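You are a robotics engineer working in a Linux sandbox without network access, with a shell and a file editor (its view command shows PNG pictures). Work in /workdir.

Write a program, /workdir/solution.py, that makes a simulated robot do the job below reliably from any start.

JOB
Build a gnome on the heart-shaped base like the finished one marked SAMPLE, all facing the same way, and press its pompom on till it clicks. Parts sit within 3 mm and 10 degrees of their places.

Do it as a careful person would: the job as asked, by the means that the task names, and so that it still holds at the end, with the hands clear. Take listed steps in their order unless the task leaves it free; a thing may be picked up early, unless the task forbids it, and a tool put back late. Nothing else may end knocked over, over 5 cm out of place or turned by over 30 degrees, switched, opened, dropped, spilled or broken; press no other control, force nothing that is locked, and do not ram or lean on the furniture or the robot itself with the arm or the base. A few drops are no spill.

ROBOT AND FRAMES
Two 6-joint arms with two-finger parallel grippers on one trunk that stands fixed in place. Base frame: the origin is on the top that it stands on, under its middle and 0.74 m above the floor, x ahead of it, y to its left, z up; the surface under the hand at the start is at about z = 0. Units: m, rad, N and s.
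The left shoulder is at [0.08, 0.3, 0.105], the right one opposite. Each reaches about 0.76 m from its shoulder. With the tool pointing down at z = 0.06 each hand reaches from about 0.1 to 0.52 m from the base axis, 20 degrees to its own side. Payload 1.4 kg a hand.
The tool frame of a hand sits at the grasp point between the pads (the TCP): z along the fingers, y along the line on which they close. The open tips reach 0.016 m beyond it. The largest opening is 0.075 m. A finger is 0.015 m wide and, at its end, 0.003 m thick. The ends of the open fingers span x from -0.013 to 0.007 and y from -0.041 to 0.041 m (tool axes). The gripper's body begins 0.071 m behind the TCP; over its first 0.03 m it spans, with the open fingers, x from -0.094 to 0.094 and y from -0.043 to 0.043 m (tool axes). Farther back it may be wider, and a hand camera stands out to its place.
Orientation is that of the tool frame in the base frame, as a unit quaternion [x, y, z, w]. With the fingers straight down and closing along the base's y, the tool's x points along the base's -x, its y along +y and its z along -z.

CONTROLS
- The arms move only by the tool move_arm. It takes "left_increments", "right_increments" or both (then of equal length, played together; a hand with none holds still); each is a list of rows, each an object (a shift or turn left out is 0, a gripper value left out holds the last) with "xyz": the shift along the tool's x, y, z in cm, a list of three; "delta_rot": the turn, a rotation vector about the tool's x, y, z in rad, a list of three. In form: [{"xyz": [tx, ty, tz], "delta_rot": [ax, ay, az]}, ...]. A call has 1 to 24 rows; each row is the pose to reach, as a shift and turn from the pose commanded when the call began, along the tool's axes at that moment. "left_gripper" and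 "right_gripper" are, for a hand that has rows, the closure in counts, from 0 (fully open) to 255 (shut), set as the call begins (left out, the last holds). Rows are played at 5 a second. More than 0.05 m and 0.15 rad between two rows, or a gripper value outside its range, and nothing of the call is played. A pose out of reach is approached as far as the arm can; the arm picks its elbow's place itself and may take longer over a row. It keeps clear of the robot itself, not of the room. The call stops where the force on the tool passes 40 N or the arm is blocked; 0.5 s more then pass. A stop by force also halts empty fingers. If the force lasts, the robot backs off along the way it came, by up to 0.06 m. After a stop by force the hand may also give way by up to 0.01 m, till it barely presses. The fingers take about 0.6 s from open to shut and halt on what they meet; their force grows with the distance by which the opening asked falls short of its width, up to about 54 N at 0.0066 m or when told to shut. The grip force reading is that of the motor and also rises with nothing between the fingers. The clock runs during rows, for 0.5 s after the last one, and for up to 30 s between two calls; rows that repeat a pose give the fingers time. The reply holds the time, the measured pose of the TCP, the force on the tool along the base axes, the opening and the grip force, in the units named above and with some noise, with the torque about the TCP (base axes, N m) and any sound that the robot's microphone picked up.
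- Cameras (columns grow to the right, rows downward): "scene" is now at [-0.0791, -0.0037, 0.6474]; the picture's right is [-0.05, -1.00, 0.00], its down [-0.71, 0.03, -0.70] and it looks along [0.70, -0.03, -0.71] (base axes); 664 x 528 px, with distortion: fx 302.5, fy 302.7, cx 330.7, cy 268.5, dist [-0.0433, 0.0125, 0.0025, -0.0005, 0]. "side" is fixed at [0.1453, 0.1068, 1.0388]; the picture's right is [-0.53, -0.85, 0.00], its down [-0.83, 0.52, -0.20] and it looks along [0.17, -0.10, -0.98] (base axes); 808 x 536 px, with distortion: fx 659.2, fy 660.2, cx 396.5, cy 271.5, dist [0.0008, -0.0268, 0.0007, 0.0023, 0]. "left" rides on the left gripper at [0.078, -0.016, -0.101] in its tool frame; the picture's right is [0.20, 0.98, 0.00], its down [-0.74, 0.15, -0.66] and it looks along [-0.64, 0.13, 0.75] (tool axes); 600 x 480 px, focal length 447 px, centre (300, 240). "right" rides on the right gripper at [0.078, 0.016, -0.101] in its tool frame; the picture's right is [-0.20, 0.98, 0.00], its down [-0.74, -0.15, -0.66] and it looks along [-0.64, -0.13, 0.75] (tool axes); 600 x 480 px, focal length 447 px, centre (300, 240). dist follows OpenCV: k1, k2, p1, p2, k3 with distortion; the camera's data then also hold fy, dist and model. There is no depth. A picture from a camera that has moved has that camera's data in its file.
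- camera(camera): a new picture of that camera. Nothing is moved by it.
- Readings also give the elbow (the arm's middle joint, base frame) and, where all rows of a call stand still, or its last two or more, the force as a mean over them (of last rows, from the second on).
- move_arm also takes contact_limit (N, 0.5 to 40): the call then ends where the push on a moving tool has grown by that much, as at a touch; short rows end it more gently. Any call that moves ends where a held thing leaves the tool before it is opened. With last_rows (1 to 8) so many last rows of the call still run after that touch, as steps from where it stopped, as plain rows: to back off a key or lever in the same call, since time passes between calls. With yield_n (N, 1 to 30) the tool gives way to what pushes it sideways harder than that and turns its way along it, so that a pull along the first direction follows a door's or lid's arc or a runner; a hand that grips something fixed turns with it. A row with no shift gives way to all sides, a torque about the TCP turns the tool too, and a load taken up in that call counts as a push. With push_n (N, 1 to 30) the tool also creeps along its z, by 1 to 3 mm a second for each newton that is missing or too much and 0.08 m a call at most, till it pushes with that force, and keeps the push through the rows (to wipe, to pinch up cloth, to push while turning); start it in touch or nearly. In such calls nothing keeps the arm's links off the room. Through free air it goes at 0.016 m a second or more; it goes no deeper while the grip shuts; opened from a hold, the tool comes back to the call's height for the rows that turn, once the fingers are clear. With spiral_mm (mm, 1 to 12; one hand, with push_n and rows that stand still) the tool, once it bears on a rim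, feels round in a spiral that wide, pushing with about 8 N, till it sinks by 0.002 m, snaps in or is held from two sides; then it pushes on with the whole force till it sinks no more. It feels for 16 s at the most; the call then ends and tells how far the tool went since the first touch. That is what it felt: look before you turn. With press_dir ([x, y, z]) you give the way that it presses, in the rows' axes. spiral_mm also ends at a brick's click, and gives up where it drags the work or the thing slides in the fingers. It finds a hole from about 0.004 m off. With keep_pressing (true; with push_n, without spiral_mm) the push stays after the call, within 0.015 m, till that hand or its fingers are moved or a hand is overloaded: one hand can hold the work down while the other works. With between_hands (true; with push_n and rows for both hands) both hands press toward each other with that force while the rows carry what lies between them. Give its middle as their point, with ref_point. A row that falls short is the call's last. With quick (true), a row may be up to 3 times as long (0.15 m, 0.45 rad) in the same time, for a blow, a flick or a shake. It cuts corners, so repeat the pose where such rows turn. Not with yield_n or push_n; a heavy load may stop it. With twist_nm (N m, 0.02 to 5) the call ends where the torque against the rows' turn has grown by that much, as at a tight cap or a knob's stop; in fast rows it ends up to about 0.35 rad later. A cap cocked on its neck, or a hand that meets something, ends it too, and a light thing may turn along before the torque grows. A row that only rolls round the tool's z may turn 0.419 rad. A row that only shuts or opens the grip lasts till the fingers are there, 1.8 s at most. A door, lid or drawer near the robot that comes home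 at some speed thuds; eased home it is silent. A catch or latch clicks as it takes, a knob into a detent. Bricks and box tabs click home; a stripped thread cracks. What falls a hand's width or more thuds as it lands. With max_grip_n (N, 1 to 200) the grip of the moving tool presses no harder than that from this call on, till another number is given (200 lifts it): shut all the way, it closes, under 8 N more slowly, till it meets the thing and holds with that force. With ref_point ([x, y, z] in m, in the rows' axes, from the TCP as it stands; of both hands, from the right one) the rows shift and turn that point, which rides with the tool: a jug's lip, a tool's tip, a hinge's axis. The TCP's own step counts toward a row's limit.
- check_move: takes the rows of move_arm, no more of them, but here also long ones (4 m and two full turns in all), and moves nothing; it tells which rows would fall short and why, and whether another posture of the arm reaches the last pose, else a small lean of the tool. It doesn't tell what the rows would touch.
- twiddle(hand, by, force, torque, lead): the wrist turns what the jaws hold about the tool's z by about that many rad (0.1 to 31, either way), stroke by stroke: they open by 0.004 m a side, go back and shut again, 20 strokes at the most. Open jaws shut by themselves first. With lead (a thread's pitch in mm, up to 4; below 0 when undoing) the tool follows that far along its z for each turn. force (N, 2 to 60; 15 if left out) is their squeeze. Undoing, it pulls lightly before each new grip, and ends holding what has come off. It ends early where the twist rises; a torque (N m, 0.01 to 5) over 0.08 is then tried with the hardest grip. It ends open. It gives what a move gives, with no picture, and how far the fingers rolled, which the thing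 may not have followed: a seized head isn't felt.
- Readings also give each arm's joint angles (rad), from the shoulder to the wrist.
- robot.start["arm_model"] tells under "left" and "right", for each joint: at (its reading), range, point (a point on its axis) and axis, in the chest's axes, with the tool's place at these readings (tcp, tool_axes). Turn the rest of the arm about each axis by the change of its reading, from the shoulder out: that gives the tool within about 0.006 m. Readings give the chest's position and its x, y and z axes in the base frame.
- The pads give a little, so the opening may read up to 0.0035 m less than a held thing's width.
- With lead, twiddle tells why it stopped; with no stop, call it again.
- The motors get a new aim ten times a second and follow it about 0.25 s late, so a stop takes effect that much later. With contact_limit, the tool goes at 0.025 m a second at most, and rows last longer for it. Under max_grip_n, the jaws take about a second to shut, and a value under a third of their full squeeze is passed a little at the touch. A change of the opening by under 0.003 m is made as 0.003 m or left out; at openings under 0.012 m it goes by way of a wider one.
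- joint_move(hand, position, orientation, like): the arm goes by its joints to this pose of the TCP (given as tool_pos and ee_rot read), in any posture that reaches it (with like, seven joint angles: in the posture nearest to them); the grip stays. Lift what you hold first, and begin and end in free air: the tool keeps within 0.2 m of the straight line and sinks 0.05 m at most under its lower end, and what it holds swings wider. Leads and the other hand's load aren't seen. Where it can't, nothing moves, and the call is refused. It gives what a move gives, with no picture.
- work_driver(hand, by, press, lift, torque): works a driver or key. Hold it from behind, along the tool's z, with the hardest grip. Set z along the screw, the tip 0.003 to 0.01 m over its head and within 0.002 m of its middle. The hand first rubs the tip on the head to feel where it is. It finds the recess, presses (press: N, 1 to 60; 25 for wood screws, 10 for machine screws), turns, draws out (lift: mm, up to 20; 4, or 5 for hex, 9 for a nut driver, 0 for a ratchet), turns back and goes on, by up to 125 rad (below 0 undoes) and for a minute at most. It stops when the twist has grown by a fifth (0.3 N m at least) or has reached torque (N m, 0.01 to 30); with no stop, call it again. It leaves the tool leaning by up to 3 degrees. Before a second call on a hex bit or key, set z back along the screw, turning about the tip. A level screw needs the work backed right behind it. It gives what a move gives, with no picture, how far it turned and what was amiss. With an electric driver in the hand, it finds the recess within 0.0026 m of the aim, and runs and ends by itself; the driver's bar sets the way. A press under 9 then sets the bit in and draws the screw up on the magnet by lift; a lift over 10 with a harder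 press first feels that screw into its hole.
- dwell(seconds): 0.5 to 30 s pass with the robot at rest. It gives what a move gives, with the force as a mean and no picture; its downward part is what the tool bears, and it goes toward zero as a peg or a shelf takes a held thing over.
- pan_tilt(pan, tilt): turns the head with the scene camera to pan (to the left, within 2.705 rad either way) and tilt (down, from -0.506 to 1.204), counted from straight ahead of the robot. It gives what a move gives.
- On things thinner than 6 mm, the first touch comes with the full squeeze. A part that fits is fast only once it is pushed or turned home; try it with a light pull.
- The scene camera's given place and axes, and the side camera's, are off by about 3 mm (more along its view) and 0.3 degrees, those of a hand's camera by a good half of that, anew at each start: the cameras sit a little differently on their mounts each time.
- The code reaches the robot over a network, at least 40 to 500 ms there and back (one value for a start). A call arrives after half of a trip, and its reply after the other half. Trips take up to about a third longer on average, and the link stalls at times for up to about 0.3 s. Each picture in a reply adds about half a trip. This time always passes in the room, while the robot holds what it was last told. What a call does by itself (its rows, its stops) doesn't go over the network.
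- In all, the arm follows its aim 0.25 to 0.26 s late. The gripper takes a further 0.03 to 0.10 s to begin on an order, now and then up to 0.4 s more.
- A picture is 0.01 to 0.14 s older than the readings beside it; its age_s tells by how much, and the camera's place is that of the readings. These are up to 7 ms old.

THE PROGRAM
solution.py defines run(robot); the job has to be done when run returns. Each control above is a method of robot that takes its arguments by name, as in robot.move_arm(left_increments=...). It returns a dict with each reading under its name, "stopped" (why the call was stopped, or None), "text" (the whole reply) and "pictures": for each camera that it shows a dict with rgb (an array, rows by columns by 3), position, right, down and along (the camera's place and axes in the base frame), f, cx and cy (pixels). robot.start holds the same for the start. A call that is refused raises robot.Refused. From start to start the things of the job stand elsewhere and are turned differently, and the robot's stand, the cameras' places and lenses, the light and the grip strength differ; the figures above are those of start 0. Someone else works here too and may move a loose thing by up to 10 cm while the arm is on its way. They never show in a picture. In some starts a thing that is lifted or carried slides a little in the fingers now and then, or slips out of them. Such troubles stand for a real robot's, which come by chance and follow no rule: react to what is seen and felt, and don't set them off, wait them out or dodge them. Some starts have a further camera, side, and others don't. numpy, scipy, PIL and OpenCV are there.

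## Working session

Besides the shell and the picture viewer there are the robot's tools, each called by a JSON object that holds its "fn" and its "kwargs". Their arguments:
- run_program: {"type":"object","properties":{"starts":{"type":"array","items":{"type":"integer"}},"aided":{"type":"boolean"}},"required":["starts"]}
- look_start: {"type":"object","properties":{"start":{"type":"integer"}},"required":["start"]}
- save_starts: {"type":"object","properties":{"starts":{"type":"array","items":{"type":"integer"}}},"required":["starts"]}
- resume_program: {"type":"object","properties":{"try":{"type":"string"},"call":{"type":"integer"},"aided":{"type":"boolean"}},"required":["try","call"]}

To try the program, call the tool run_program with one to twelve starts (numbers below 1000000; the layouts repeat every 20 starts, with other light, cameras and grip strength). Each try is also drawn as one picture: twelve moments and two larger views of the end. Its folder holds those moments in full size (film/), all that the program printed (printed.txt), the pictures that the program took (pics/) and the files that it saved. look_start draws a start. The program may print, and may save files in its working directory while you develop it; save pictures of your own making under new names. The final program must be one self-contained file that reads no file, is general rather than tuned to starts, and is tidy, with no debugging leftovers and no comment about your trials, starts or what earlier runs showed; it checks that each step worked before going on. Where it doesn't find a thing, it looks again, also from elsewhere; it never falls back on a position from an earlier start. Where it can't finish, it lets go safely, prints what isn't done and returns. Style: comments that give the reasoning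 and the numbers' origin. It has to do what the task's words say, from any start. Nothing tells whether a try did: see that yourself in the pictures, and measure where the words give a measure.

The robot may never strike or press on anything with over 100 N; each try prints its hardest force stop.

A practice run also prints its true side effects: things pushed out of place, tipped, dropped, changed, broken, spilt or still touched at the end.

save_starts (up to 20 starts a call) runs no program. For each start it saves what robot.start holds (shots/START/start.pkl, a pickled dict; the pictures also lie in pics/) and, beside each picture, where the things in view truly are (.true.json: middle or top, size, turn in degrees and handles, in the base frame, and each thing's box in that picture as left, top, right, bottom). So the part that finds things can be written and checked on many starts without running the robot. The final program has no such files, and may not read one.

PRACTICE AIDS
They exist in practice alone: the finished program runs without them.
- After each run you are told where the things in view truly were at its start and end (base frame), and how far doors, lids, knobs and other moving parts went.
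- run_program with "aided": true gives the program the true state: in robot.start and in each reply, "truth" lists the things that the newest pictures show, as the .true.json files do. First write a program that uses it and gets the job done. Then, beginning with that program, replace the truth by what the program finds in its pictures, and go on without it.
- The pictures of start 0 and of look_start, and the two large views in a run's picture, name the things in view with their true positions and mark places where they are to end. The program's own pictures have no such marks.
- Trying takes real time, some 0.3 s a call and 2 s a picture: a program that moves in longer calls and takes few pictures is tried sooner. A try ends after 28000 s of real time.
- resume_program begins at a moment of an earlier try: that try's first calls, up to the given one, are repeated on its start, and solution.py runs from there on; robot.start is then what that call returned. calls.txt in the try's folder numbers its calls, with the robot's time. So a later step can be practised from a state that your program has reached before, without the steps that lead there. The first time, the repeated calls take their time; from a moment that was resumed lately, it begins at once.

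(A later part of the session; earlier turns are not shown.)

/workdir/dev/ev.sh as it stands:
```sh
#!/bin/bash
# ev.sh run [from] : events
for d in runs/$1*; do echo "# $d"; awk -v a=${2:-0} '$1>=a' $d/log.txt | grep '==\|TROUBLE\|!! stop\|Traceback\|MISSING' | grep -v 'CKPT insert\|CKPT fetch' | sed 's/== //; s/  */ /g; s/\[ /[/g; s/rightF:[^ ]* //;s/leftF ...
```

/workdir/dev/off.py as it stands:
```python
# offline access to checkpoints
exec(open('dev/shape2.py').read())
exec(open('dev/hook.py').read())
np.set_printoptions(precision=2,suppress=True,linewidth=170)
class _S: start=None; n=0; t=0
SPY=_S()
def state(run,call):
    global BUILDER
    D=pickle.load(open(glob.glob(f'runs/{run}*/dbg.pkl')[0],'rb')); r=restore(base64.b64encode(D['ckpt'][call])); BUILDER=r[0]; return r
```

```bash
cd /workdir && cat src/80_plans.py src/85_builder.py
```

```text
# ---------------------------------------------------------------- grips
# A grip is a pose of the tool in the part's frame, with the width between the jaws.

Grip = namedtuple("Grip", "cost pose width")
ALL_ROUND = range(0, 360, 15)
BALL_PAD = (0.5, 0, 11.5)


def grips(width, heights, azimuths, pitches, pad=(0, 0, 9), axis=(0, 0)):
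    """Grips to set a part with. The jaws close level on its axis; the fingers come from an azimuth
    (0 is from its front) and lean by a pitch, in degrees. The first azimuth and pitch are the best."""
    found = []
    for (height, azimuth), pitch in product(np.broadcast(heights, azimuths), pitches):
        R = attitude((90 + azimuth) * DEG, pitch * DEG)
        cost = abs(pitch - pitches[0]) / 30 + (abs(azimuth) / 25 if len(azimuths) < 12 else 0)
        found.append(Grip(cost, pose(R, (np.array([*axis, height]) - R @ pad) * MM), width * MM))
    return found


# Height above its seat at which a part meets its post, pin or hole; how far off it
# may then be along its own x and y (in metres); the grips to set it with.
Handling = namedtuple("Handling", "entry play grips")
HANDLING = {
    # Coming in aslant, a finger has to pass over a toe, so those grips are higher.
    "shoes": Handling((POST_TOP - 20) * MM, (1.3 * MM,) * 2,
                      grips(42, (13, 13, 13, 16.5, 16.5, 19.5, 19.5), (0, 10, -10, 20, -20, 30, -30),
                            (50, 43, 36, 28, 20))),
    "body": Handling((POST_TOP - 36) * MM, (1.3 * MM,) * 2, grips(55, 20, ALL_ROUND, (42, 50, 35))),
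    "beard": Handling((POST_TOP - 91) * MM, (1.3 * MM,) * 2, grips(45.1, 11.4, (0, 8, -8, 15, -15), (36, 43, 28, 50))),
    "nose": Handling(7.05 * MM, (0.75 * MM,) * 2, grips(19, 16, ALL_ROUND, (30, 38, 22, 46), BALL_PAD)),
    "stake": Handling(13 * MM, (0.45 * MM, 0.5 * MM), grips(54.2, 89, (0,), (12, 20, 5, 28, 36, 44))),
    "hat": Handling((POST_TOP - 103) * MM, (1.3 * MM,) * 2, grips(44.5, 13, ALL_ROUND, (46, 53, 40))),
    "pompom": Handling(8.9 * MM, (0.75 * MM,) * 2, grips(24.9, 11.5, ALL_ROUND, (42, 50, 34, 58), BALL_PAD)),
}
POST_GRIPS = grips(9, 118, (0, 90, 180, 270) * 3, (36, 28, 44, 52), axis=POST)[:16]

# A step of handling. `away` is the way from the grip to where the hand comes from, along the part's axes.
# `turn` is that of the part on its seat, or of the base; `meeting` the posture of a hand that hands over.
Plan = namedtuple("Plan", "cost hand grip opening away turn meeting", defaults=(UP, None, None))

# A part is carried, and an empty hand comes in, this far above where it would touch.
HEADROOM = 0.02
LIFT = 0.04


def opening_for(width, spare=0.03):
    return min(FULL_OPENING, width + spare)


def tool_for(belief, name, plan, back=0.0):
    """The tool's pose for a plan's grip, or so far back on the way to it."""
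    T = belief.pose(name)
    return shifted(T @ plan.grip.pose, T[:3, :3] @ plan.away * back)


def seat_of(belief, name, turn=0.0):
    parent, spot = SEAT[name]
    return belief.pose(parent) @ offset(spot) @ standing(0, 0, 0, turn)


def column(belief, hand, T, heights):
    """Postures for a pose of the tool raised by each of the heights, or None if one is out of reach."""
    postures = [belief.joints_for(hand, shifted(T, height * UP), 0.05) for height in heights]
    return None if any(q is None for q in postures) else postures


def strain(postures, clearance):
    """Cost of postures that come near a limit of the joints or near anything else."""
    postures = np.array(postures)
    spare = np.minimum(postures - JOINT_MIN, JOINT_MAX - postures).min()
    return max(0, 1 - spare / 0.25) + 0.6 * abs(postures[:, 4] - np.pi / 2).max() + max(0, 1 - clearance / 0.008)


def lowest_release(room, T, entry):
    """How far above its seat the hand has to let a part go, for the post not to meet the gripper; or None."""
    for height in np.arange(0, min(0.036, entry / 3), 0.004):
        postures = column(room.belief, room.hand, T, [height])
        if postures and room.clearance(postures)[0] > (0.004 if height else 0.0008):
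            return height
    return None


class Setting:
    """The ways in which one hand can set a part in its place."""

    def __init__(self, belief, name, hand):
        alone = belief.supposing({name: seat_of(belief, name)}, {OTHER[hand]: parked(OTHER[hand])})
        self.room, self.name, self.costs = Room(alone, hand, HANDLING[name].grips[0].width + 0.002, [name]), name, {}

    def cost(self, T):
        room, (entry, play, _) = self.room, HANDLING[self.name]
        # The hand comes from the gnome's front half, so that it doesn't hide the nose's hole behind the post.
        if self.name == "nose" and T[:3, 2] @ seat_of(room.belief, "nose")[:3, 1] < 0.2:
            return np.inf
        postures = column(room.belief, room.hand, T, (entry / 2, entry + HEADROOM))
        drop = lowest_release(room, T, entry) if postures else None
        if drop is None:
            return np.inf
        # A far-stretched arm has the most friction in its joints, and so is the hardest to place finely.
        stretch = (max(0, norm((T[:3, 3] - arm_foot(room.hand))[:2]) - 0.38) / 0.1) ** 2 * MM / min(play)
        return drop / 0.025 + stretch + strain(postures, room.clearance(postures).min())

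    def best(self, grip):
        """Cost and turn of the part for a grip."""
        belief, name, ways = self.room.belief, self.name, []
        # Body and hat look alike all round. They keep the front that the kit gave them, unless a fall has lost it.
        turns = ALL_ROUND if name in BALL_HEIGHT else ALL_ROUND[::6] if name in set(ROUND) & belief.fallen else [0]
        for turn in np.array(turns) * DEG:
            T = seat_of(belief, name, turn) @ grip.pose
            key = tuple(T.round(5).flat)
            if key not in self.costs:
                self.costs[key] = self.cost(T)
            ways.append((grip.cost + self.costs[key], turn))
        return min(ways)


def taking_cost(room, name, grip, away, spared=0.0):
    """Cost of closing a grip on a part where it lies and lifting it. The last `spared` metres may touch."""
    belief, T = room.belief, room.belief.pose(name)
    shifts = [T[:3, :3] @ away * back for back in (spared, HEADROOM, LIFT)] + [LIFT * UP]
    postures = [belief.joints_for(room.hand, shifted(T @ grip.pose, shift), 0.05) for shift in shifts]
    clearance = 0 if any(q is None for q in postures) else room.clearance(postures[:3]).min()
    return strain(postures, clearance) if clearance > 0.0012 else np.inf


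def grip_held(belief, name):
    """The grip by which a part is held. Its cost is infinite unless it is near one to set the part with."""
    T, listed = inv(belief.local[name]), HANDLING[name].grips
    miss, cost = min((abs(twist_to(T, grip.pose) / sigmas(8, 14)).max(), grip.cost) for grip in listed)
    return Grip(cost if miss < 1 else np.inf, T, belief.width(belief.parent[name]))


def ranked(plans):
    return sorted((plan for plan in plans if plan.cost < np.inf), key=lambda plan: plan.cost)


def cheapest(plans):
    return next(iter(ranked(plans)), None)


def plan_for(belief, name):
    """The best hand and grip that take a part from where it is and set it in its place, or None."""
    holder, plans = belief.root(name), []
    for hand in [holder] if holder else SIDE:
        setting, opening = Setting(belief, name, hand), opening_for(HANDLING[name].grips[0].width)
        taking = Room(belief.supposing(postures={OTHER[hand]: parked(OTHER[hand])}), hand, opening)
        for grip in [grip_held(belief, name)] if holder else HANDLING[name].grips:
            cost = 0 if holder else taking_cost(taking, name, grip, UP)
            if cost + grip.cost < np.inf:
                more, turn = setting.best(grip)
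                plans.append(Plan(cost + more, hand, grip, opening, UP, turn))
    return cheapest(plans)


def ways_to_end(belief, name):
    """A plan for each hand and grip that could set a part, however it came by it."""
    plans = []
    for hand in SIDE:
        setting = Setting(belief, name, hand)
        for grip in HANDLING[name].grips:
            cost, turn = setting.best(grip)
            plans.append(Plan(cost, hand, grip, opening_for(grip.width, SNUG), -grip.pose[:3, 2], turn))
    return ranked(plans)


# ---------------------------------------------------------------- turning the base

def sweep_of(start, shift, turn, count):
    """Poses of the base while it is shifted and turned evenly."""
    return [nudged(start, np.r_[shift, 0, 0, 0, turn] * share) for share in np.linspace(0, 1, count)]


def plate_clearance(belief, poses):
    rim = np.vstack([put(T, level(mirrored(HEART), z) * MM) for T in poses for z in (10, 20)])
    return min(piece.distance(put(inv(belief.pose(name)), rim)).min() for name in belief.things()
               if name not in belief.family("base") and belief.root(name) is None
               for piece in MODELS[name] if isinstance(piece, Solid))


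def plan_turn(belief, shift, turn):
    """The best hand and grip on the post for shifting and turning the base, or None."""
    plans, opening = [], opening_for(POST_GRIPS[0].width)
    poses = sweep_of(belief.pose("base"), shift, turn, 5)
    for hand in [hand for hand in SIDE if not belief.held(hand)]:
        alone = belief.supposing(postures={OTHER[hand]: parked(OTHER[hand])})
        for grip in POST_GRIPS:
            columns = [column(belief, hand, T @ grip.pose, (0, 0.03)) for T in poses]
            if all(columns):
                clearance = min(Room(alone.supposing({"base": poses[k]}), hand, opening).clearance(columns[k]).min()
                                for k in (0, 2, 4))
                if clearance > 0.003:
                    plans.append(Plan(grip.cost + strain(sum(columns, []), clearance), hand, grip, opening, UP, turn))
    return cheapest(plans)


def plan_base(belief, turn):
    """A plan and a shift for the whole turn, or else for as much of it as can be made; or two Nones."""
    start = belief.pose("base")
    for share in (1, 0.6, 0.35):
        for shift in np.vstack([[0, 0], circle(0.012, corners=8), circle(0.025, corners=8)]):
            if plate_clearance(belief, sweep_of(start, shift, share * turn, 12)[3:]) > 0.012:
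                plan = plan_turn(belief, shift, share * turn)
                if plan:
                    return plan, shift
                break
    return None, None


def best_yaw(belief, name):
    """How the base had best stand for a part. Before the hat covers the post, it is to face as the sample does."""
    T, final = belief.pose("base"), yaw_of(belief.pose("sample"))
    facing = abs(wrap(yaw_of(T) - final)) < 5 * DEG
    if name == "hat":
        return yaw_of(T) if facing else final
    # A turn now costs 0.8, and so does one that remains to be made. Going from hand to hand costs 4.
    options = [(0.8 * (not facing), yaw_of(T))] + [(0.8, final)] * (not facing)
    options += [(1.6 + abs(more) / 200, final + more * DEG) for more in (-25, 25, -50, 50, -75, 75)]
    best = np.inf, yaw_of(T)
    for cost, yaw in sorted(options):
        if cost < best[0]:
            turned = belief.supposing({"base": standing(*T[:3, 3], yaw)})
            plan = plan_for(turned, name)
            if plan is None and cost + 4 < best[0]:
                plan, cost = cheapest(ways_to_end(turned, name)), cost + 4
            if plan and cost + plan.cost < best[0] and (yaw == yaw_of(T) or plan_base(belief, wrap(yaw - yaw_of(T)))[0]):
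                best = cost + plan.cost, yaw
    return best[1]


def free_spot(belief, hand):
    """A pose of the tool that has the held part, or the fingers, just over the table and far from all else."""
    room, found = Room(belief, hand), []
    for (x, y), pitch in product(TABLE_TOP[:, 40:130:10, 70:-70:10].reshape(2, -1).T, (0.2, 0.7)):
        R = attitude(np.arctan2(y - arm_foot(hand)[1], x - arm_foot(hand)[0]), pitch)
        T = pose(R, (x, y, 0.002 - (room.own[:, :3] @ R[2] - room.own[:, 3]).min()))
        postures = column(belief, hand, T, (0, LIFT))
        if postures and room.clearance(postures[1:])[0] > 0.02:
            found.append((min(solids_gap(model, spheres_at(back @ T, room.own)) for model, back in room.things), T))
    if not found:
        raise Trouble(f"there is no room to lay the {belief.held(hand)} down")
    return max(found, key=lambda spot: spot[0])[1]


# ---------------------------------------------------------------- viewpoints

def aiming(R, focus, distance, dip):
    """A hand camera's pose. The fingers hide its picture's lower part, so the focus goes above the middle."""
    return pose(R, focus - distance * R @ unit([0, -dip, 1]))


def view_merit(belief, lens, hand, q, names, focus, besides):
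    """How much of the named things a posture shows; best seen crosswise to cameras at `besides`."""
    belief = belief.supposing(postures={hand: q})
    eye = belief.pose(hand + " camera")
    merit = sum(np.log(3 + len(outline(lens, eye, MODELS[name], belief.pose(name), belief.screens(name), 4)[0]))
                for name in names)
    ray = unit(focus - eye[:3, 3])
    if besides:
        across = min(norm(np.cross(unit(ray * [1, 1, 0]), unit((focus - spot) * [1, 1, 0]))) for spot in besides)
        merit += 2 * np.log(0.1 + across)
        around = focus + level(circle(0.012, corners=8), 0.003)
        merit -= 4 * hidden(around, eye, belief.screens(names[0])).mean()
    # Looking down by 30 degrees shows both the heights of things and their tops.
    return merit - ((np.arcsin(-ray[2]) - 30 * DEG) / (30 * DEG)) ** 2


def viewpoints(belief, lens, hand, names, focus, besides, others):
    """(merit, posture) for a hand's camera to watch things from. `others` are postures that the other arm will take."""
    rooms = [Room(belief, hand, FULL_OPENING, other_q=q) for q in (belief.q[OTHER[hand]], *others)]
    mount, found = belief.local[hand + " camera"], []
    plane = np.arctan2(*(focus - arm_foot(hand))[1::-1])
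    for azimuth, pitch, distance, dip in product(range(-84, 85, 12), (15, 28, 40, 52), (0.21, 0.25, 0.29, 0.34), (0.1, 0.3)):
        T = aiming(attitude(plane + azimuth * DEG, pitch * DEG) @ mount[:3, :3], focus, distance, dip) @ inv(mount)
        q = belief.joints_for(hand, T, 0.08)
        # The fingers stay above small things that may stand about unseen.
        if q is not None and T[2, 3] > 0.06 and all(room.clearance([q])[0] > 0.018 for room in rooms):
            found.append((view_merit(belief, lens, hand, q, names, focus, besides), q))
    return found


# ---------------------------------------------------------------- the job

GRIP_FORCE = 40


class Builder(Lookout):
    """Sets the parts in their order. After trouble it withdraws, looks everything over and goes on from there."""

    def __init__(self, robot):
        super().__init__(robot)
        # For a hand that is closing in on something or passing it on, the shift that takes it clear.
        self.ways_out = {}

    def grasp(self, name, plan, stages):
        """Close a hand on a thing, looking again at each stage of the way in."""
        belief, arms, hand = self.belief, self.arms, plan.hand
        self.ways_out[hand] = belief.pose(name)[:3, :3] @ plan.away * LIFT
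        for back in stages:
            self.expect(hand, name)
            arms.glide(hand, tool_for(belief, name, plan, back))
        self.expect(hand, name)
        target, gauge = tool_for(belief, name, plan), np.diag(1 / sigmas(np.clip(plan.grip.width / 0.035, 0.6, 1.2), 1.5))
        arms.settle(hand, hand, target, gauge)
        if norm(twist_to(target, belief.pose(hand))[:3]) > 0.005:
            raise Trouble(f"the {hand} hand can't be brought to the {name}")
        width = arms.shut(hand, GRIP_FORCE)
        if abs(width - plan.grip.width) > min(0.004, 0.6 * plan.grip.width):
            self.lost.add(name)
            raise Trouble(f"the {hand} hand closed on {width / MM:.0f} mm, not on the {name}")
        del self.ways_out[hand]
        belief.hang(name, hand)
        belief.loosen(name, sigmas((0.4, 0.8, 0.4), 1))

    def take(self, name, plan):
        """Take hold of a thing where it stands or lies."""
        belief, arms, hand = self.belief, self.arms, plan.hand

        def posture(back):
            return belief.joints_for(hand, tool_for(belief, name, plan, back))

        if Room(belief, OTHER[hand], other_q=posture(LIFT)).clearance([belief.q[OTHER[hand]]])[0] < 0.06:
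            arms.park(OTHER[hand])
        if self.watch(hand, [name], put(belief.pose(name), MODELS[name][0].middle), near=posture(LIFT)):
            self.expect(hand, name)
        arms.go(hand, posture(LIFT), plan.opening, [posture(0)])
        self.grasp(name, plan, (HEADROOM, 0.005))

    def release(self, name, hand, parent):
        self.belief.hang(name, parent)
        self.arms.open(hand, opening_for(self.belief.width(hand)))
        self.arms.rise(hand, 0.03)

    def turn_base(self, yaw):
        """Turn the base by its post, sliding it on the table, as far toward a yaw as there is room for."""
        belief, arms = self.belief, self.arms
        for _ in range(5):
            turn = wrap(yaw - yaw_of(belief.pose("base")))
            plan, shift = plan_base(belief, turn) if abs(turn) > 3 * DEG else (None, None)
            if plan is None:
                return
            self.take("base", plan)
            hand, start, grip = plan.hand, belief.pose("base"), inv(belief.local["base"])
            # Drawn up by 6 mm, the soft arm takes most of the base's weight, so that it slides and doesn't tip.
            poses = sweep_of(shifted(start, 0.006 * UP), shift, plan.turn, 3 + int(abs(plan.turn) / 0.08))
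            arms.follow(hand, [T @ grip for T in [poses[0], *poses]], free=False)
            self.look(hand, "base")
            level_pose = standing(*belief.pose("base")[:2, 3], -MM, yaw_of(start) + plan.turn)
            arms.glide(hand, level_pose @ inv(belief.local["base"]), 0.003, free=False)
            self.release("base", hand, None)
            belief.stand("base", 0, sigmas((1.5, 1.5, 0.2), (0.05, 0.05, 1)))
            self.expect(hand, "base")

    def pick(self, name, plan):
        belief = self.belief
        self.take(name, plan)
        # A part that is stuck on its way down has to come right off again.
        miss = twist_to(belief.pose(name), seat_of(belief, name))
        stuck = HANDLING[name].entry + HEADROOM - miss[2] if norm(miss[:2]) < 0.008 else 0
        self.arms.rise(plan.hand, max(LIFT, stuck))
        self.expect(plan.hand, name)

    def hand_over(self, name, plan):
        belief, arms, giver = self.belief, self.arms, OTHER[plan.hand]
        arms.meet(giver, plan.meeting, inv(belief.pose(giver)) @ tool_for(belief, name, plan, RUN_IN), plan.opening)
        self.expect(giver, name)
        self.ways_out[giver] = np.zeros(3)
        self.grasp(name, plan, (LIFT, HEADROOM, 0.008))
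        self.ways_out[plan.hand], self.ways_out[giver] = np.zeros(3), -RUN_IN * belief.pose(giver)[:3, 2]
        arms.open(giver, opening_for(belief.width(giver), SNUG))
        arms.shift(giver, self.ways_out[giver])
        self.ways_out.clear()
        self.expect(plan.hand, name)
        arms.park(giver)

    def fetch(self, name):
        """Get a part into a hand by a grip that can set it, and give the plan for that."""
        belief = self.belief
        for _ in range(7):
            holder, plan = belief.root(name), plan_for(belief, name)
            # These two have their holes underneath, out of sight, so after a fall those are looked at last thing.
            if holder and plan and name in belief.fallen & {"hat", "pompom"}:
                belief.suspect(name)
            if holder and name in belief.spins:
                self.examine(name)
                plan = plan_for(belief, name)
            if holder and plan:
                return plan
            plan = plan or plan_regrip(belief, name)
            if plan is None:
                break
            if holder:
                self.hand_over(name, plan)
            else:
                self.pick(name, plan)
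        # It is laid down if it is held, and found anew; and every posture gets another chance.
        self.lost.add(name)
        belief.barred.clear()
        raise Trouble(f"no grip reaches the {name} and its place")

    def inspect(self, name, hand):
        """Look with both hands' cameras at a part and the thing that takes it."""
        wanted = {name, SEAT[name][0]}
        missing = wanted - self.look(hand, *wanted) - self.look(OTHER[hand], *wanted)
        if missing:
            self.lost |= missing & {name}
            raise Trouble(f"neither hand's camera shows the {' and the '.join(missing)}")

    def enter(self, name, hand, place):
        """Bring a part's hole over its post, or its peg over its hole, and feel whether it goes in.

        The stroke is made by the shoulder alone: that is nearly upright, and the only line that the arm keeps exactly.
        """
        belief, arms = self.belief, self.arms
        entry, play, _ = HANDLING[name]

        def sunk():
            return twist_to(place(entry), belief.pose(name))[2]

        # After a failure it is tried round about, in case the pictures mislead a little.
        for aside in np.vstack([[0, 0], [0, 0], circle(0.6, corners=6)[[0, 3, 1, 4, 2, 5]], circle(1.2, corners=6)]):
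            for again in range(5):
                stroke = belief.joint_effects(hand, name)[:, 1]
                gauge = np.diag(1 / np.r_[0.5 * np.array(play), sigmas(2, 1.3)[2:]]) @ both(place(0)[:3, :3].T)
                gauge[:2, 2] -= gauge[:2, :2] @ stroke[:2] / stroke[2]
                hover = nudged(place(entry) @ pose(p=[*(aside * play), 0]), stroke / stroke[2] * 0.004)
                if again and abs(gauge @ twist_to(hover, belief.pose(name))).max() < 1.3:
                    break
                arms.settle(hand, name, hover, gauge)
                self.inspect(name, hand)
            if abs(gauge @ twist_to(hover, belief.pose(name))).max() > 6:
                raise Trouble(f"the {name} can't be brought over its place")
            start = belief.q[hand]
            # Where it lands on the rim instead, the millimetres too many press with some 0.6 N each.
            for depth in (0.0055, 0.009):
                if sunk() < 0.003:
                    arms.nudge(hand, (sunk() - depth) / stroke[2] * np.eye(6)[1], free=False)
            belief.loosen("base", sigmas((0.2, 0.2, 0), (0, 0, 0.2)))
            belief.loosen(name, sigmas(0.1, 0.2))
            self.inspect(name, hand)
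            if sunk() > 0.002:
                return
            arms.nudge(hand, (start - belief.q[hand]) * np.eye(6)[1])
        if name in ROUND:
            belief.suspect(name)
        raise Trouble(f"the {name} doesn't go in")

    def insert(self, name, plan):
        """Set a held part in its place, while the other hand's camera watches from the side."""
        belief, arms, hand, entry = self.belief, self.arms, plan.hand, HANDLING[name].entry

        def place(height):
            return shifted(seat_of(belief, name, plan.turn), height * UP)

        def tool(height):
            return place(height) @ inv(belief.local[name])

        def miss(height):
            return twist_to(belief.pose(name), place(height))

        low, arms.clicked = belief.joints_for(hand, tool(0)), False
        arms.go(hand, belief.joints_for(hand, tool(entry + HEADROOM)), then=[low])
        hovering = belief.supposing(postures={hand: belief.joints_for(hand, tool(entry))})
        self.watch(OTHER[hand], [name, SEAT[name][0]], place(entry)[:3, 3], [hovering.pose(hand + " camera")[:3, 3]], [low])
        self.inspect(name, hand)
        arms.glide(hand, tool(entry + 0.007), 0.006)
        self.inspect(name, hand)
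        self.enter(name, hand, place)
        drop = lowest_release(Room(belief, hand, touching=[name], loaded=False), tool(0), entry) or 0
        while miss(drop)[2] > 0.002:
            before = miss(drop)[2]
            arms.glide(hand, tool(drop + max(0, before - 0.025)), 0.006, free=before > 0.025)
            if before - miss(drop)[2] < min(0.5 * before, 0.008):
                break
        belief.loosen("base", sigmas((1, 1, 0), (0, 0, 1)))
        self.inspect(name, hand)
        if name == "pompom":
            self.press(hand)
        self.release(name, hand, "base")
        belief.place(name, "base", inv(belief.pose("base")) @ place(0), sigmas((0.3, 0.3, 0.2), (0.3, 0.3, 2)))
        belief.loosen("base", sigmas((1, 1, 0), (0, 0, 1)))
        self.seated.add(name)
        self.inspect(name, hand)
        if name != "pompom" and not self.sits(name):
            self.seated.remove(name)
            raise Trouble(f"the {name} hasn't gone home")

    def press(self, hand):
        """Press the pompom on, harder step by step, till it clicks. Such a fit takes 5 to 25 N."""
        arms, start = self.arms, self.belief.q[hand]
        for force in range(4, 36, 3):
            if not arms.clicked:
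                arms.bear(hand, "pompom", start, force)
        arms.bear(hand, "pompom", start, 0)
        if not arms.clicked:
            raise Trouble("the pompom doesn't click")

    def lay_down(self, hand):
        """Let go of a part just over a free spot of the table."""
        name, T = self.belief.held(hand), free_spot(self.belief, hand)
        self.arms.go(hand, self.belief.joints_for(hand, shifted(T, LIFT * UP)))
        self.arms.glide(hand, T, free=False)
        self.release(name, hand, None)
        self.lost.add(name)

    def withdraw(self):
        """After trouble: keep a part that is still held, let go of all else, and go back out and up."""
        belief, arms, passing = self.belief, self.arms, len(self.ways_out) > 1
        for hand in SIDE:
            name = belief.held(hand)
            if name == "base":
                belief.hang(name, None)
                belief.stand(name, 0, NUDGE)
            elif name == "pompom" and arms.clicked:
                belief.hang(name, "base")
                self.seated.add(name)
            elif name and arms.shut(hand, GRIP_FORCE) < 0.002:
                # It may have upset other parts in its fall.
                belief.remove(name)
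                self.lost.add(name)
                self.unsure |= set(SEAT) - (self.seated - UNTHREADED)
            if not belief.held(hand) and belief.opening[hand] < 0.07:
                arms.open(hand, opening_for(belief.width(hand), SNUG))
            if hand in self.ways_out:
                arms.shift(hand, self.ways_out.pop(hand))
            T = belief.pose(hand)
            heights = [z for z in np.arange(0.01, 0.24 - T[2, 3], 0.01) if column(belief, hand, T, [z])]
            if heights and not passing and not arms.is_parked(hand):
                arms.rise(hand, heights[-1], 0.015)

    def work(self):
        """Go on with the job from wherever it stands."""
        belief = self.belief
        self.withdraw()
        belief.remove("stray")
        self.survey()
        if not self.acquainted:
            self.acquaint()
        # The survey has found the fixtures anew, and a pompom that has clicked is fast.
        self.lost -= {*FIXTURES, *self.seated & {"pompom"}}
        for hand in SIDE:
            if belief.held(hand) in self.lost:
                self.lay_down(hand)
        self.review()
        for name in SEAT:
            if name not in self.seated and name != "pompom" and not belief.root(name) and self.sits(name):
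                belief.hang(name, "base")
                self.seated.add(name)
            if name not in self.seated:
                if "hat" not in self.seated:
                    self.turn_base(best_yaw(belief, name))
                self.insert(name, self.fetch(name))
        # The parts that the post doesn't hold are checked once more.
        self.unsure |= UNTHREADED
        self.review()
        loose = {name for name in UNTHREADED if not self.sits(name)}
        self.seated = self.seated - UNTHREADED | UNTHREADED - loose
        if loose:
            raise Trouble(f"the {' and the '.join(loose)} must be set again")
        for hand in SIDE:
            self.arms.park(hand)

    def build(self):
        """Work till the gnome is done, or till eight troubles have come with no part gained. Gives the last trouble."""
        troubles = []
        while troubles.count(len(self.seated)) < 8 and len(troubles) < 30:
            try:
                return self.work()
            # Whatever has gone wrong, a refused call too, the cure is the same: withdraw and look again.
            except Exception as trouble:
                troubles.append(len(self.seated))
                last = trouble
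        return last

    def leave(self):
        """Lay down what is still held and take the hands away, as far as each of those steps works."""
        with suppress(Exception):
            self.withdraw()
        for hand in SIDE:
            with suppress(Exception):
                if self.belief.held(hand):
                    self.lay_down(hand)
                self.arms.park(hand)
```

```bash
cd /workdir && cat dev/t44.py dev/mvs.py dev/hook.py dev/mk.py; W=200 bash dev/ev.sh 045_start37 | head -120
```

```text
exec(open('dev/off.py').read())
def cmd(run,n):
    D=pickle.load(open(glob.glob(f'runs/{run}*/dbg.pkl')[0],'rb')); C={h:forward(h,read_joints(D['start'],h)) for h in SIDE}
    for k,a,r in D['moves']:
        h='left' if 'left_increments' in a else 'right'; Ts=[C[h]@pose(rot(x['delta_rot']),A(x['xyz'])/100) for x in a[h+'_increments']]; C[h]=Ts[-1]; q=read_joints(r,h)
        if k in n:
            print(k,h,'read',q,'cmd',inverse(h,C[h]),'miss',twist_to(forward(h,q),C[h])*1000,r['clock'])
            if len(Ts)>20: print(A([np.r_[inverse(h,T),T[:3,3]] for T in Ts[-8::2]]))
        if r['stopped']: C[h]=forward(h,q)
        if k==220 and '35' in run: C[h]=forward(h,q+Lag(h).lead(q))
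cmd('039_start35',(217,220,221,295,304,313,323,324)); cmd('039_start36',(162,))
# mvs.py run call... : what was commanded and read
exec(open('dev/off.py').read())
import sys
D=pickle.load(open(glob.glob(f'runs/{sys.argv[1]}*/dbg.pkl')[0],'rb')); M={n:(a,r) for n,a,r in D['moves']}
for n in map(int,sys.argv[2:]):
    if n not in M: continue
    a,r=M[n]; h='left' if 'left_increments' in a else 'right'
    print(n,h,len(a[h+'_increments']),'q',read_joints(r,h),'goal',r.get('goal'),'pos',r[h+'_tool_pos'],'F',r[h+'_wrist_force'],'| other',read_joints(r,OTHER[h]))
# ---- development harness
import pickle, traceback, time, base64, zlib
np.set_printoptions(precision=1,suppress=True,linewidth=200,floatmode='fixed')
NAMES={'base':'gnome base','shoes':'gnome shoe block','body':'gnome body','beard':'gnome beard','nose':'gnome nose','hat':'gnome hat','stake':'heart stake','pompom':'pink pompom','sample':'sample gnome','beard board':'beard board','hat board':'hat board'}
class Spy:
    def __init__(s,robot): s.r=robot; s.start=robot.start; s.Refused=robot.Refused; s.n=CALL0; s.last=None; s.pic=None; s.t=0
    def __getattr__(s,k):
        def f(**a):
            s.n+=1; r=getattr(s.r,k)(**a); s.last=r; s.t=r.get('clock',s.t)
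            if k=='move_arm': MOVES.append((s.n,a,{x:y for x,y in r.items() if x not in('pictures','truth','text')}))
            if k=='camera': PICS.append(s.n); s.pic=(s.n,{x:y for x,y in r['pictures'][a['camera']].items() if x!='rgb'},r.get('truth'))
            if 'out of reach' in r.get('text',''): say('!! stop',[l[-150:] for l in r['text'].split('\n') if 'reach' in l])
            if r.get('stopped') or r.get('heard'): say('!!',r.get('stopped') or '',r.get('heard') or '')
            return r
        return f
MOVES=[]; LOOKS=[]; PICS=[]; LINES=[]; SEEN=[]; CALL0=0; STATE=None; CKPT={}; DEPTH=[0]
def say(*a): LINES.append('%3d %4.0f '%(SPY.n,SPY.t)+' '.join(str(x) for x in a))
_absorb=Belief.absorb; _see=Belief.see
def absorb(s,H,m,n): s._m=m; _absorb(s,H,m,n)
def see(s,pic,cam,name,moved_by=None):
    s._m=None; s._w=0; r=_see(s,pic,cam,name,moved_by); m=s._m; w=s._w; del s._m,s._w
    s.__dict__.setdefault('_seen',[]).append(f"{name.replace(' fingers','F').replace(' board','B')}:"+(f'{m.quality:.2f}/{m.count}/{m.surprise:.0f}'+(f'!{w:.1f}' if w else '') if r else 'X')); NSEE[0]+=1
    return r
NSEE=[0]; BEFORE=[None]
def seen(B):
    o=B.__dict__.pop('_seen',[]); o+=['(retried)']*(NSEE[0]>len(o)); NSEE[0]=0; return o
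_loosen=Belief.loosen
def loosen(s,n,sg):
    if n in s.local and hasattr(s,'_w'): s._w=sg[0]*1000
    _loosen(s,n,sg)
Belief.loosen=loosen; Belief.absorb=absorb; Belief.see=see
def snap(b): return dict(belief=copy(b.belief).__dict__,goal=b.arms.goal,command=b.arms.command,lag={h:l.__dict__ for h,l in b.arms.lag.items()},rest={k:v for k,v in b.__dict__.items() if k not in('robot','belief','arms','latest','picture','first_colours')})
def held_miss(b):
    B=b.belief; o=''
    for n in SEAT:
        if n in B.local and B.parent[n] in SIDE and SEAT[n][0] in B.local:
            S=seat_of(B,n); e=twist_to(B.pose(n),S)
            if norm(e[:2])<.02: o+=f' [{n} xy {(S[:3,:3].T@e[:3])[:2]*1000} z {e[2]*1000:.1f} (entry{(e[2]-HANDLING[n].entry)*1000:+.1f}) rot {S[:3,:3].T@e[3:]/DEG}]'
    return o
def wrapm(cls,name,before=None,after=None):
    f=getattr(cls,name)
    def g(s,*a,**k):
        if before: before(s,*a,**k)
        r=f(s,*a,**k)
        if after: after(s,r,*a,**k)
        return r
    setattr(cls,name,g)
def logged(b,cam):
    B=b.belief; LOOKS.append(dict(n=SPY.pic[0],data=SPY.pic[1],truth=SPY.pic[2],cam=cam,eye=B.pose(cam+' camera'),poses={n:B.pose(n) for n in B.things()+['left fingers','right fingers']},opening=dict(B.opening),q=dict(B.q)))
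def b_look(b,hand,*w): BEFORE[0]=pickle.dumps(('look',w,[],snap(b)))
def a_look(b,r,hand,*w):
    logged(b,hand); S=seen(b.belief); say('look',hand[0],'MISSING' if set(w)-r-{'stray'} and len(w)==1 else '',*S,held_miss(b))
    if set(w)-r or SPY.n<14 or any(x in ' '.join(S) for x in(':X','!2','!4','!3','retried')): LOOKS[-1]['before']=zlib.compress(BEFORE[0])
def a_survey(b,r,*a): logged(b,'scene'); say('survey','wall %.3f'%b.belief.wall,*seen(b.belief),' '.join('%s:%d,%d,%d/%d'%(n.replace(' board','B'),*np.round(b.belief.pose(n)[:3,3]*1000),round(yaw_of(b.belief.pose(n))/DEG)) for n in b.belief.things()))
def a_send(A,r,hand,postures,way=None,free=True,**o):
    MOVES[-1][2].update(goal=postures[-1],way=way,lag=A.lag[hand].values.copy()); B=A.belief; e=twist_to(forward(hand,B.q[hand]),forward(hand,postures[-1]))
    MOVES[-1][2].update(off=twist_to(forward(hand,B.q[hand]),forward(hand,A.command[hand])),free=free)
    say('  move',hand[0],len(postures) if way is None else ''.join('-.+'[int(w)+1] for w in way),'at',np.round(B.pose(hand)[:3,3]*1000).astype(int),'err',e[:3]*1000,'F',A.reply[hand+'_wrist_force'],'w %.1f'%(B.opening[hand]*1000),held_miss(BUILDER))
def told(b,name,plan):
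    R=plan.grip.pose[:3,:3]; W=b.belief.pose(name)[:3,:3]@R
    return '%s %s cost %.1f w %.0f az %.0f pitch %.0f (world pitch %.0f) turn %s'%(name,plan.hand,plan.cost,plan.grip.width*1000,wrap(np.arctan2(R[1,2],R[0,2])-np.pi/2)/DEG,np.arccos(-R[2,2])/DEG,np.arccos(-W[2,2])/DEG,plan.turn and round(plan.turn/DEG))
def truth_of(name):
    for t in (lambda x:x.get('things',[]) if isinstance(x,dict) else x or [])(SPY.pic[2]):
        if t.get('name')==NAMES[name]: return t
def versus(b,name):
    t=truth_of(name); B=b.belief; o=''
    if name in B.local:
        T=B.pose(name); P=np.vstack([p.points for p in MODELS[name]]); o='at %s tilt %.0f yaw %.0f'%(np.round(put(T,(P.min(0)+P.max(0))/2)*1000).astype(int),tilt_of(T)/DEG,yaw_of(T)/DEG)+' SPIN?'*(name in B.spins)
    return o+(' true %s tilt %s'%(np.round(np.array(t['centre'])*1000).astype(int),t['tilt']) if t else '')
def ckpt(tag):
    def f(b,name=None,*a): CKPT[SPY.n]=zlib.compress(pickle.dumps((tag,name,[],snap(b)))); say('== CKPT',tag,name)
    return f
def b_ident(b,name,origin,spot,poses):
    if SPY.pic[1]['f']<400: logged(b,'scene')
    t=truth_of(name); say('== identify',name,np.round(spot*1000).astype(int),t and t['centre'])
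_hil=how_it_lies; _ls=likeliest_spin
def how_it_lies(B,name,o,spot,views,poses):
    t=time.time(); r=_hil(B,name,o,spot,views,poses); say('== lies q %.2f %.0fs'%(r[0],time.time()-t)); LOOKS[-1]['poses'][name]=r[1][-1]; LOOKS[-1]['lies']=(o,spot,poses,r); return r
def likeliest_spin(name,ev): r=_ls(name,ev); say('== spin margin %.1f best %.1f turn %.0f'%(r[1],ev.max(),norm(turn_of(r[0][:3,:3]))/DEG)); return r
wrapm(Builder,'look',b_look,a_look); wrapm(Builder,'survey',after=a_survey); wrapm(Arms,'play',after=a_send)
wrapm(Builder,'take',before=lambda b,n,p:say('== take',told(b,n,p))); wrapm(Builder,'hand_over',before=lambda b,n,p:(ckpt('handover')(b,n),say('== hand over',told(b,n,p))),after=lambda b,r,n,p:say('== handed',versus(b,n)))
wrapm(Builder,'identify',b_ident,lambda b,r,n,*a:say('== identified',r,versus(b,n))); wrapm(Builder,'examine',ckpt('examine'),lambda b,r,n:say('== examined',versus(b,n)))
wrapm(Builder,'insert',before=ckpt('insert'),after=lambda b,r,n,p:say('== set',n)); wrapm(Builder,'fetch',before=ckpt('fetch')); wrapm(Builder,'find',before=ckpt('find')); wrapm(Builder,'lay_down',before=lambda b,h:say('== lay down',h))
_ti=Trouble.__init__
def ti(s,*a): _ti(s,*a); say('TROUBLE',*a)
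Trouble.__init__=ti
_work=Builder.work
def work(b):
    try: return _work(b)
    except Trouble: raise
    except Exception: say('Traceback',tb()); raise
Builder.work=work
def tb(): return ' | '.join(l.strip() for l in traceback.format_exc().split('\n') if '^' not in l and '~' not in l and 'in g' not in l and 'r=f(' not in l)[-500:]
def restore(blob):
    tag,name,a,S=pickle.loads(zlib.decompress(base64.b64decode(blob))); b=Builder.__new__(Builder); b.robot=SPY
    b.belief=Belief.__new__(Belief); b.belief.views={}; b.belief.wall=.6; b.belief.barred=[]; b.belief.fallen=set(); b.belief.spins={}; b.belief.__dict__.update(S['belief']); b.arms=Arms.__new__(Arms); b.arms.__dict__.update(robot=SPY,belief=b.belief,reply=SPY.start,goal=S['goal'],command=S['command'],lag={h:Lag(h) for h in SIDE}); [b.arms.lag[h].__dict__.update(S['lag'][h] if 'hand' in S['lag'][h] else dict(way=S['lag'][h]['way'])) for h in SIDE]
    b.__dict__.update(dict(vain_searches=0,first_colours={},unsure=set(),ways_out={}),**S['rest']); b.arms.clicked=False; v=Picture(dict(rgb=np.zeros((480,600,3),np.uint8),f=447,cx=300,cy=240,right=[1,0,0],down=[0,1,0],along=[0,0,1],position=[0,0,0])); b.latest=dict(left=v,right=v)
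    return b,tag,name,a
def script(b,tag,name,a):
    r=b.build(); say('== END',r)
    if r: b.leave()
def run(robot):
    global SPY,BUILDER
    SPY=Spy(robot); np.seterr(all='ignore')
    try:
        if STATE: BUILDER,*rest=restore(STATE)
        else: BUILDER,rest=Builder(SPY),(None,None,None)
        script(BUILDER,*rest)
    except Exception: say('Traceback',' | '.join(l.strip() for l in traceback.format_exc().split('\n') if '^' not in l and '~' not in l and 'in g' not in l and 'r=f(' not in l)[-500:])
    finally:
        open('log.txt','w').write('\n'.join(LINES)+'\n'); pickle.dump(dict(moves=MOVES,start={x:y for x,y in robot.start.items() if x not in('pictures','truth','text')},pics=PICS,looks=LOOKS,ckpt=CKPT),open('dbg.pkl','wb'))
        print('\n'.join(l for l in LINES if 'TROUBLE' in l or 'Traceback' in l or 'END' in l or 'stopped' in l)[-700:])
# mk.py [run call] [extra.py]: build solution.py with the harness
import sys,glob,pickle,base64
a=sys.argv[1:]; s=''.join(open(f).read() for f in sorted(glob.glob('src/[0-8]*.py')))+open('dev/hook.py').read()
if a and a[0][0].isdigit():
    D=pickle.load(open(glob.glob(f'runs/{a[0]}*/dbg.pkl')[0],'rb')); s+=f'STATE={base64.b64encode(D["ckpt"][int(a[1])])!r}; CALL0={a[1]}\n'; a=a[2:]
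for f in a: s+=open(f).read()
open('solution.py','w').write(s); compile(s,'s','exec')
# runs/045_start37
 14 38 look l MISSING beardB:0.90/174/3 nose:X beard:0.82/289/3 shoes:0.92/268/2 body:0.74/103/1 
 17 50 look l MISSING beardB:0.90/120/1 base:0.91/115/0 nose:X body:0.80/105/1 shoes:0.99/39/0 
 17 50 CKPT find nose
 21 62 identify nose [104 -16 12] [0.105, -0.017, 0.013]
 26 78 lies q 0.71 1s
 26 78 spin margin 6.2 best 10.8 turn 85
 26 78 identified True at [100 -15 13] tilt 4 yaw -84 true [105 -17 13] tilt 0
 26 78 take base left cost 0.3 w 9 az -90 pitch 36 (world pitch 36) turn -25
 51 137 take shoes left cost 2.1 w 42 az 10 pitch 50 (world pitch 50) turn 0.0
 90 206 set shoes
 90 206 take body right cost 0.0 w 55 az 60 pitch 42 (world pitch 42) turn 0.0
104 242 TROUBLE the right arm met something
128 293 TROUBLE the right arm met something
216 426 set body
216 426 take beard left cost 0.6 w 45 az 0 pitch 36 (world pitch 36) turn 0.0
252 489 set beard
252 489 take base left cost 0.5 w 9 az -90 pitch 36 (world pitch 36) turn 24
270 526 take nose right cost 0.9 w 19 az 150 pitch 30 (world pitch 32) turn 240
293 569 TROUBLE no grip reaches the nose and its place
300 591 lay down right
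305 605 TROUBLE the right arm met something
309 613 TROUBLE the right arm met something
314 624 CKPT find nose
315 624 identify nose [492 -96 12] [0.495, -0.102, 0.007]
320 640 lies q 0.63 0s
320 640 spin margin 8.1 best 14.6 turn 74
320 640 identified True at [490 -97 9] tilt 75 yaw 0 true [495 -102 7] tilt 64
320 640 take nose right cost 0.8 w 19 az -97 pitch 90 (world pitch 17) turn None
341 681 TROUBLE the right arm met something
344 689 TROUBLE the right arm met something
349 702 CKPT handover nose
349 702 hand over nose left cost 0.0 w 5 az 120 pitch 144 (world pitch 140) turn None
370 749 handed at [202 -85 160] tilt 116 yaw -6 true [206 -89 159] tilt 116
370 749 CKPT handover nose
370 749 hand over nose right cost 0.3 w 19 az -15 pitch 30 (world pitch 133) turn 45
392 813 TROUBLE the right arm met something
402 841 CKPT handover nose
402 841 hand over nose right cost 0.3 w 19 az -15 pitch 30 (world pitch 154) turn 45
411 868 TROUBLE the right arm met something
421 896 CKPT handover nose
421 896 hand over nose right cost 0.3 w 19 az -15 pitch 30 (world pitch 154) turn 45
430 924 TROUBLE the right arm met something
430 924 END the right arm met something
434 931 lay down left
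```

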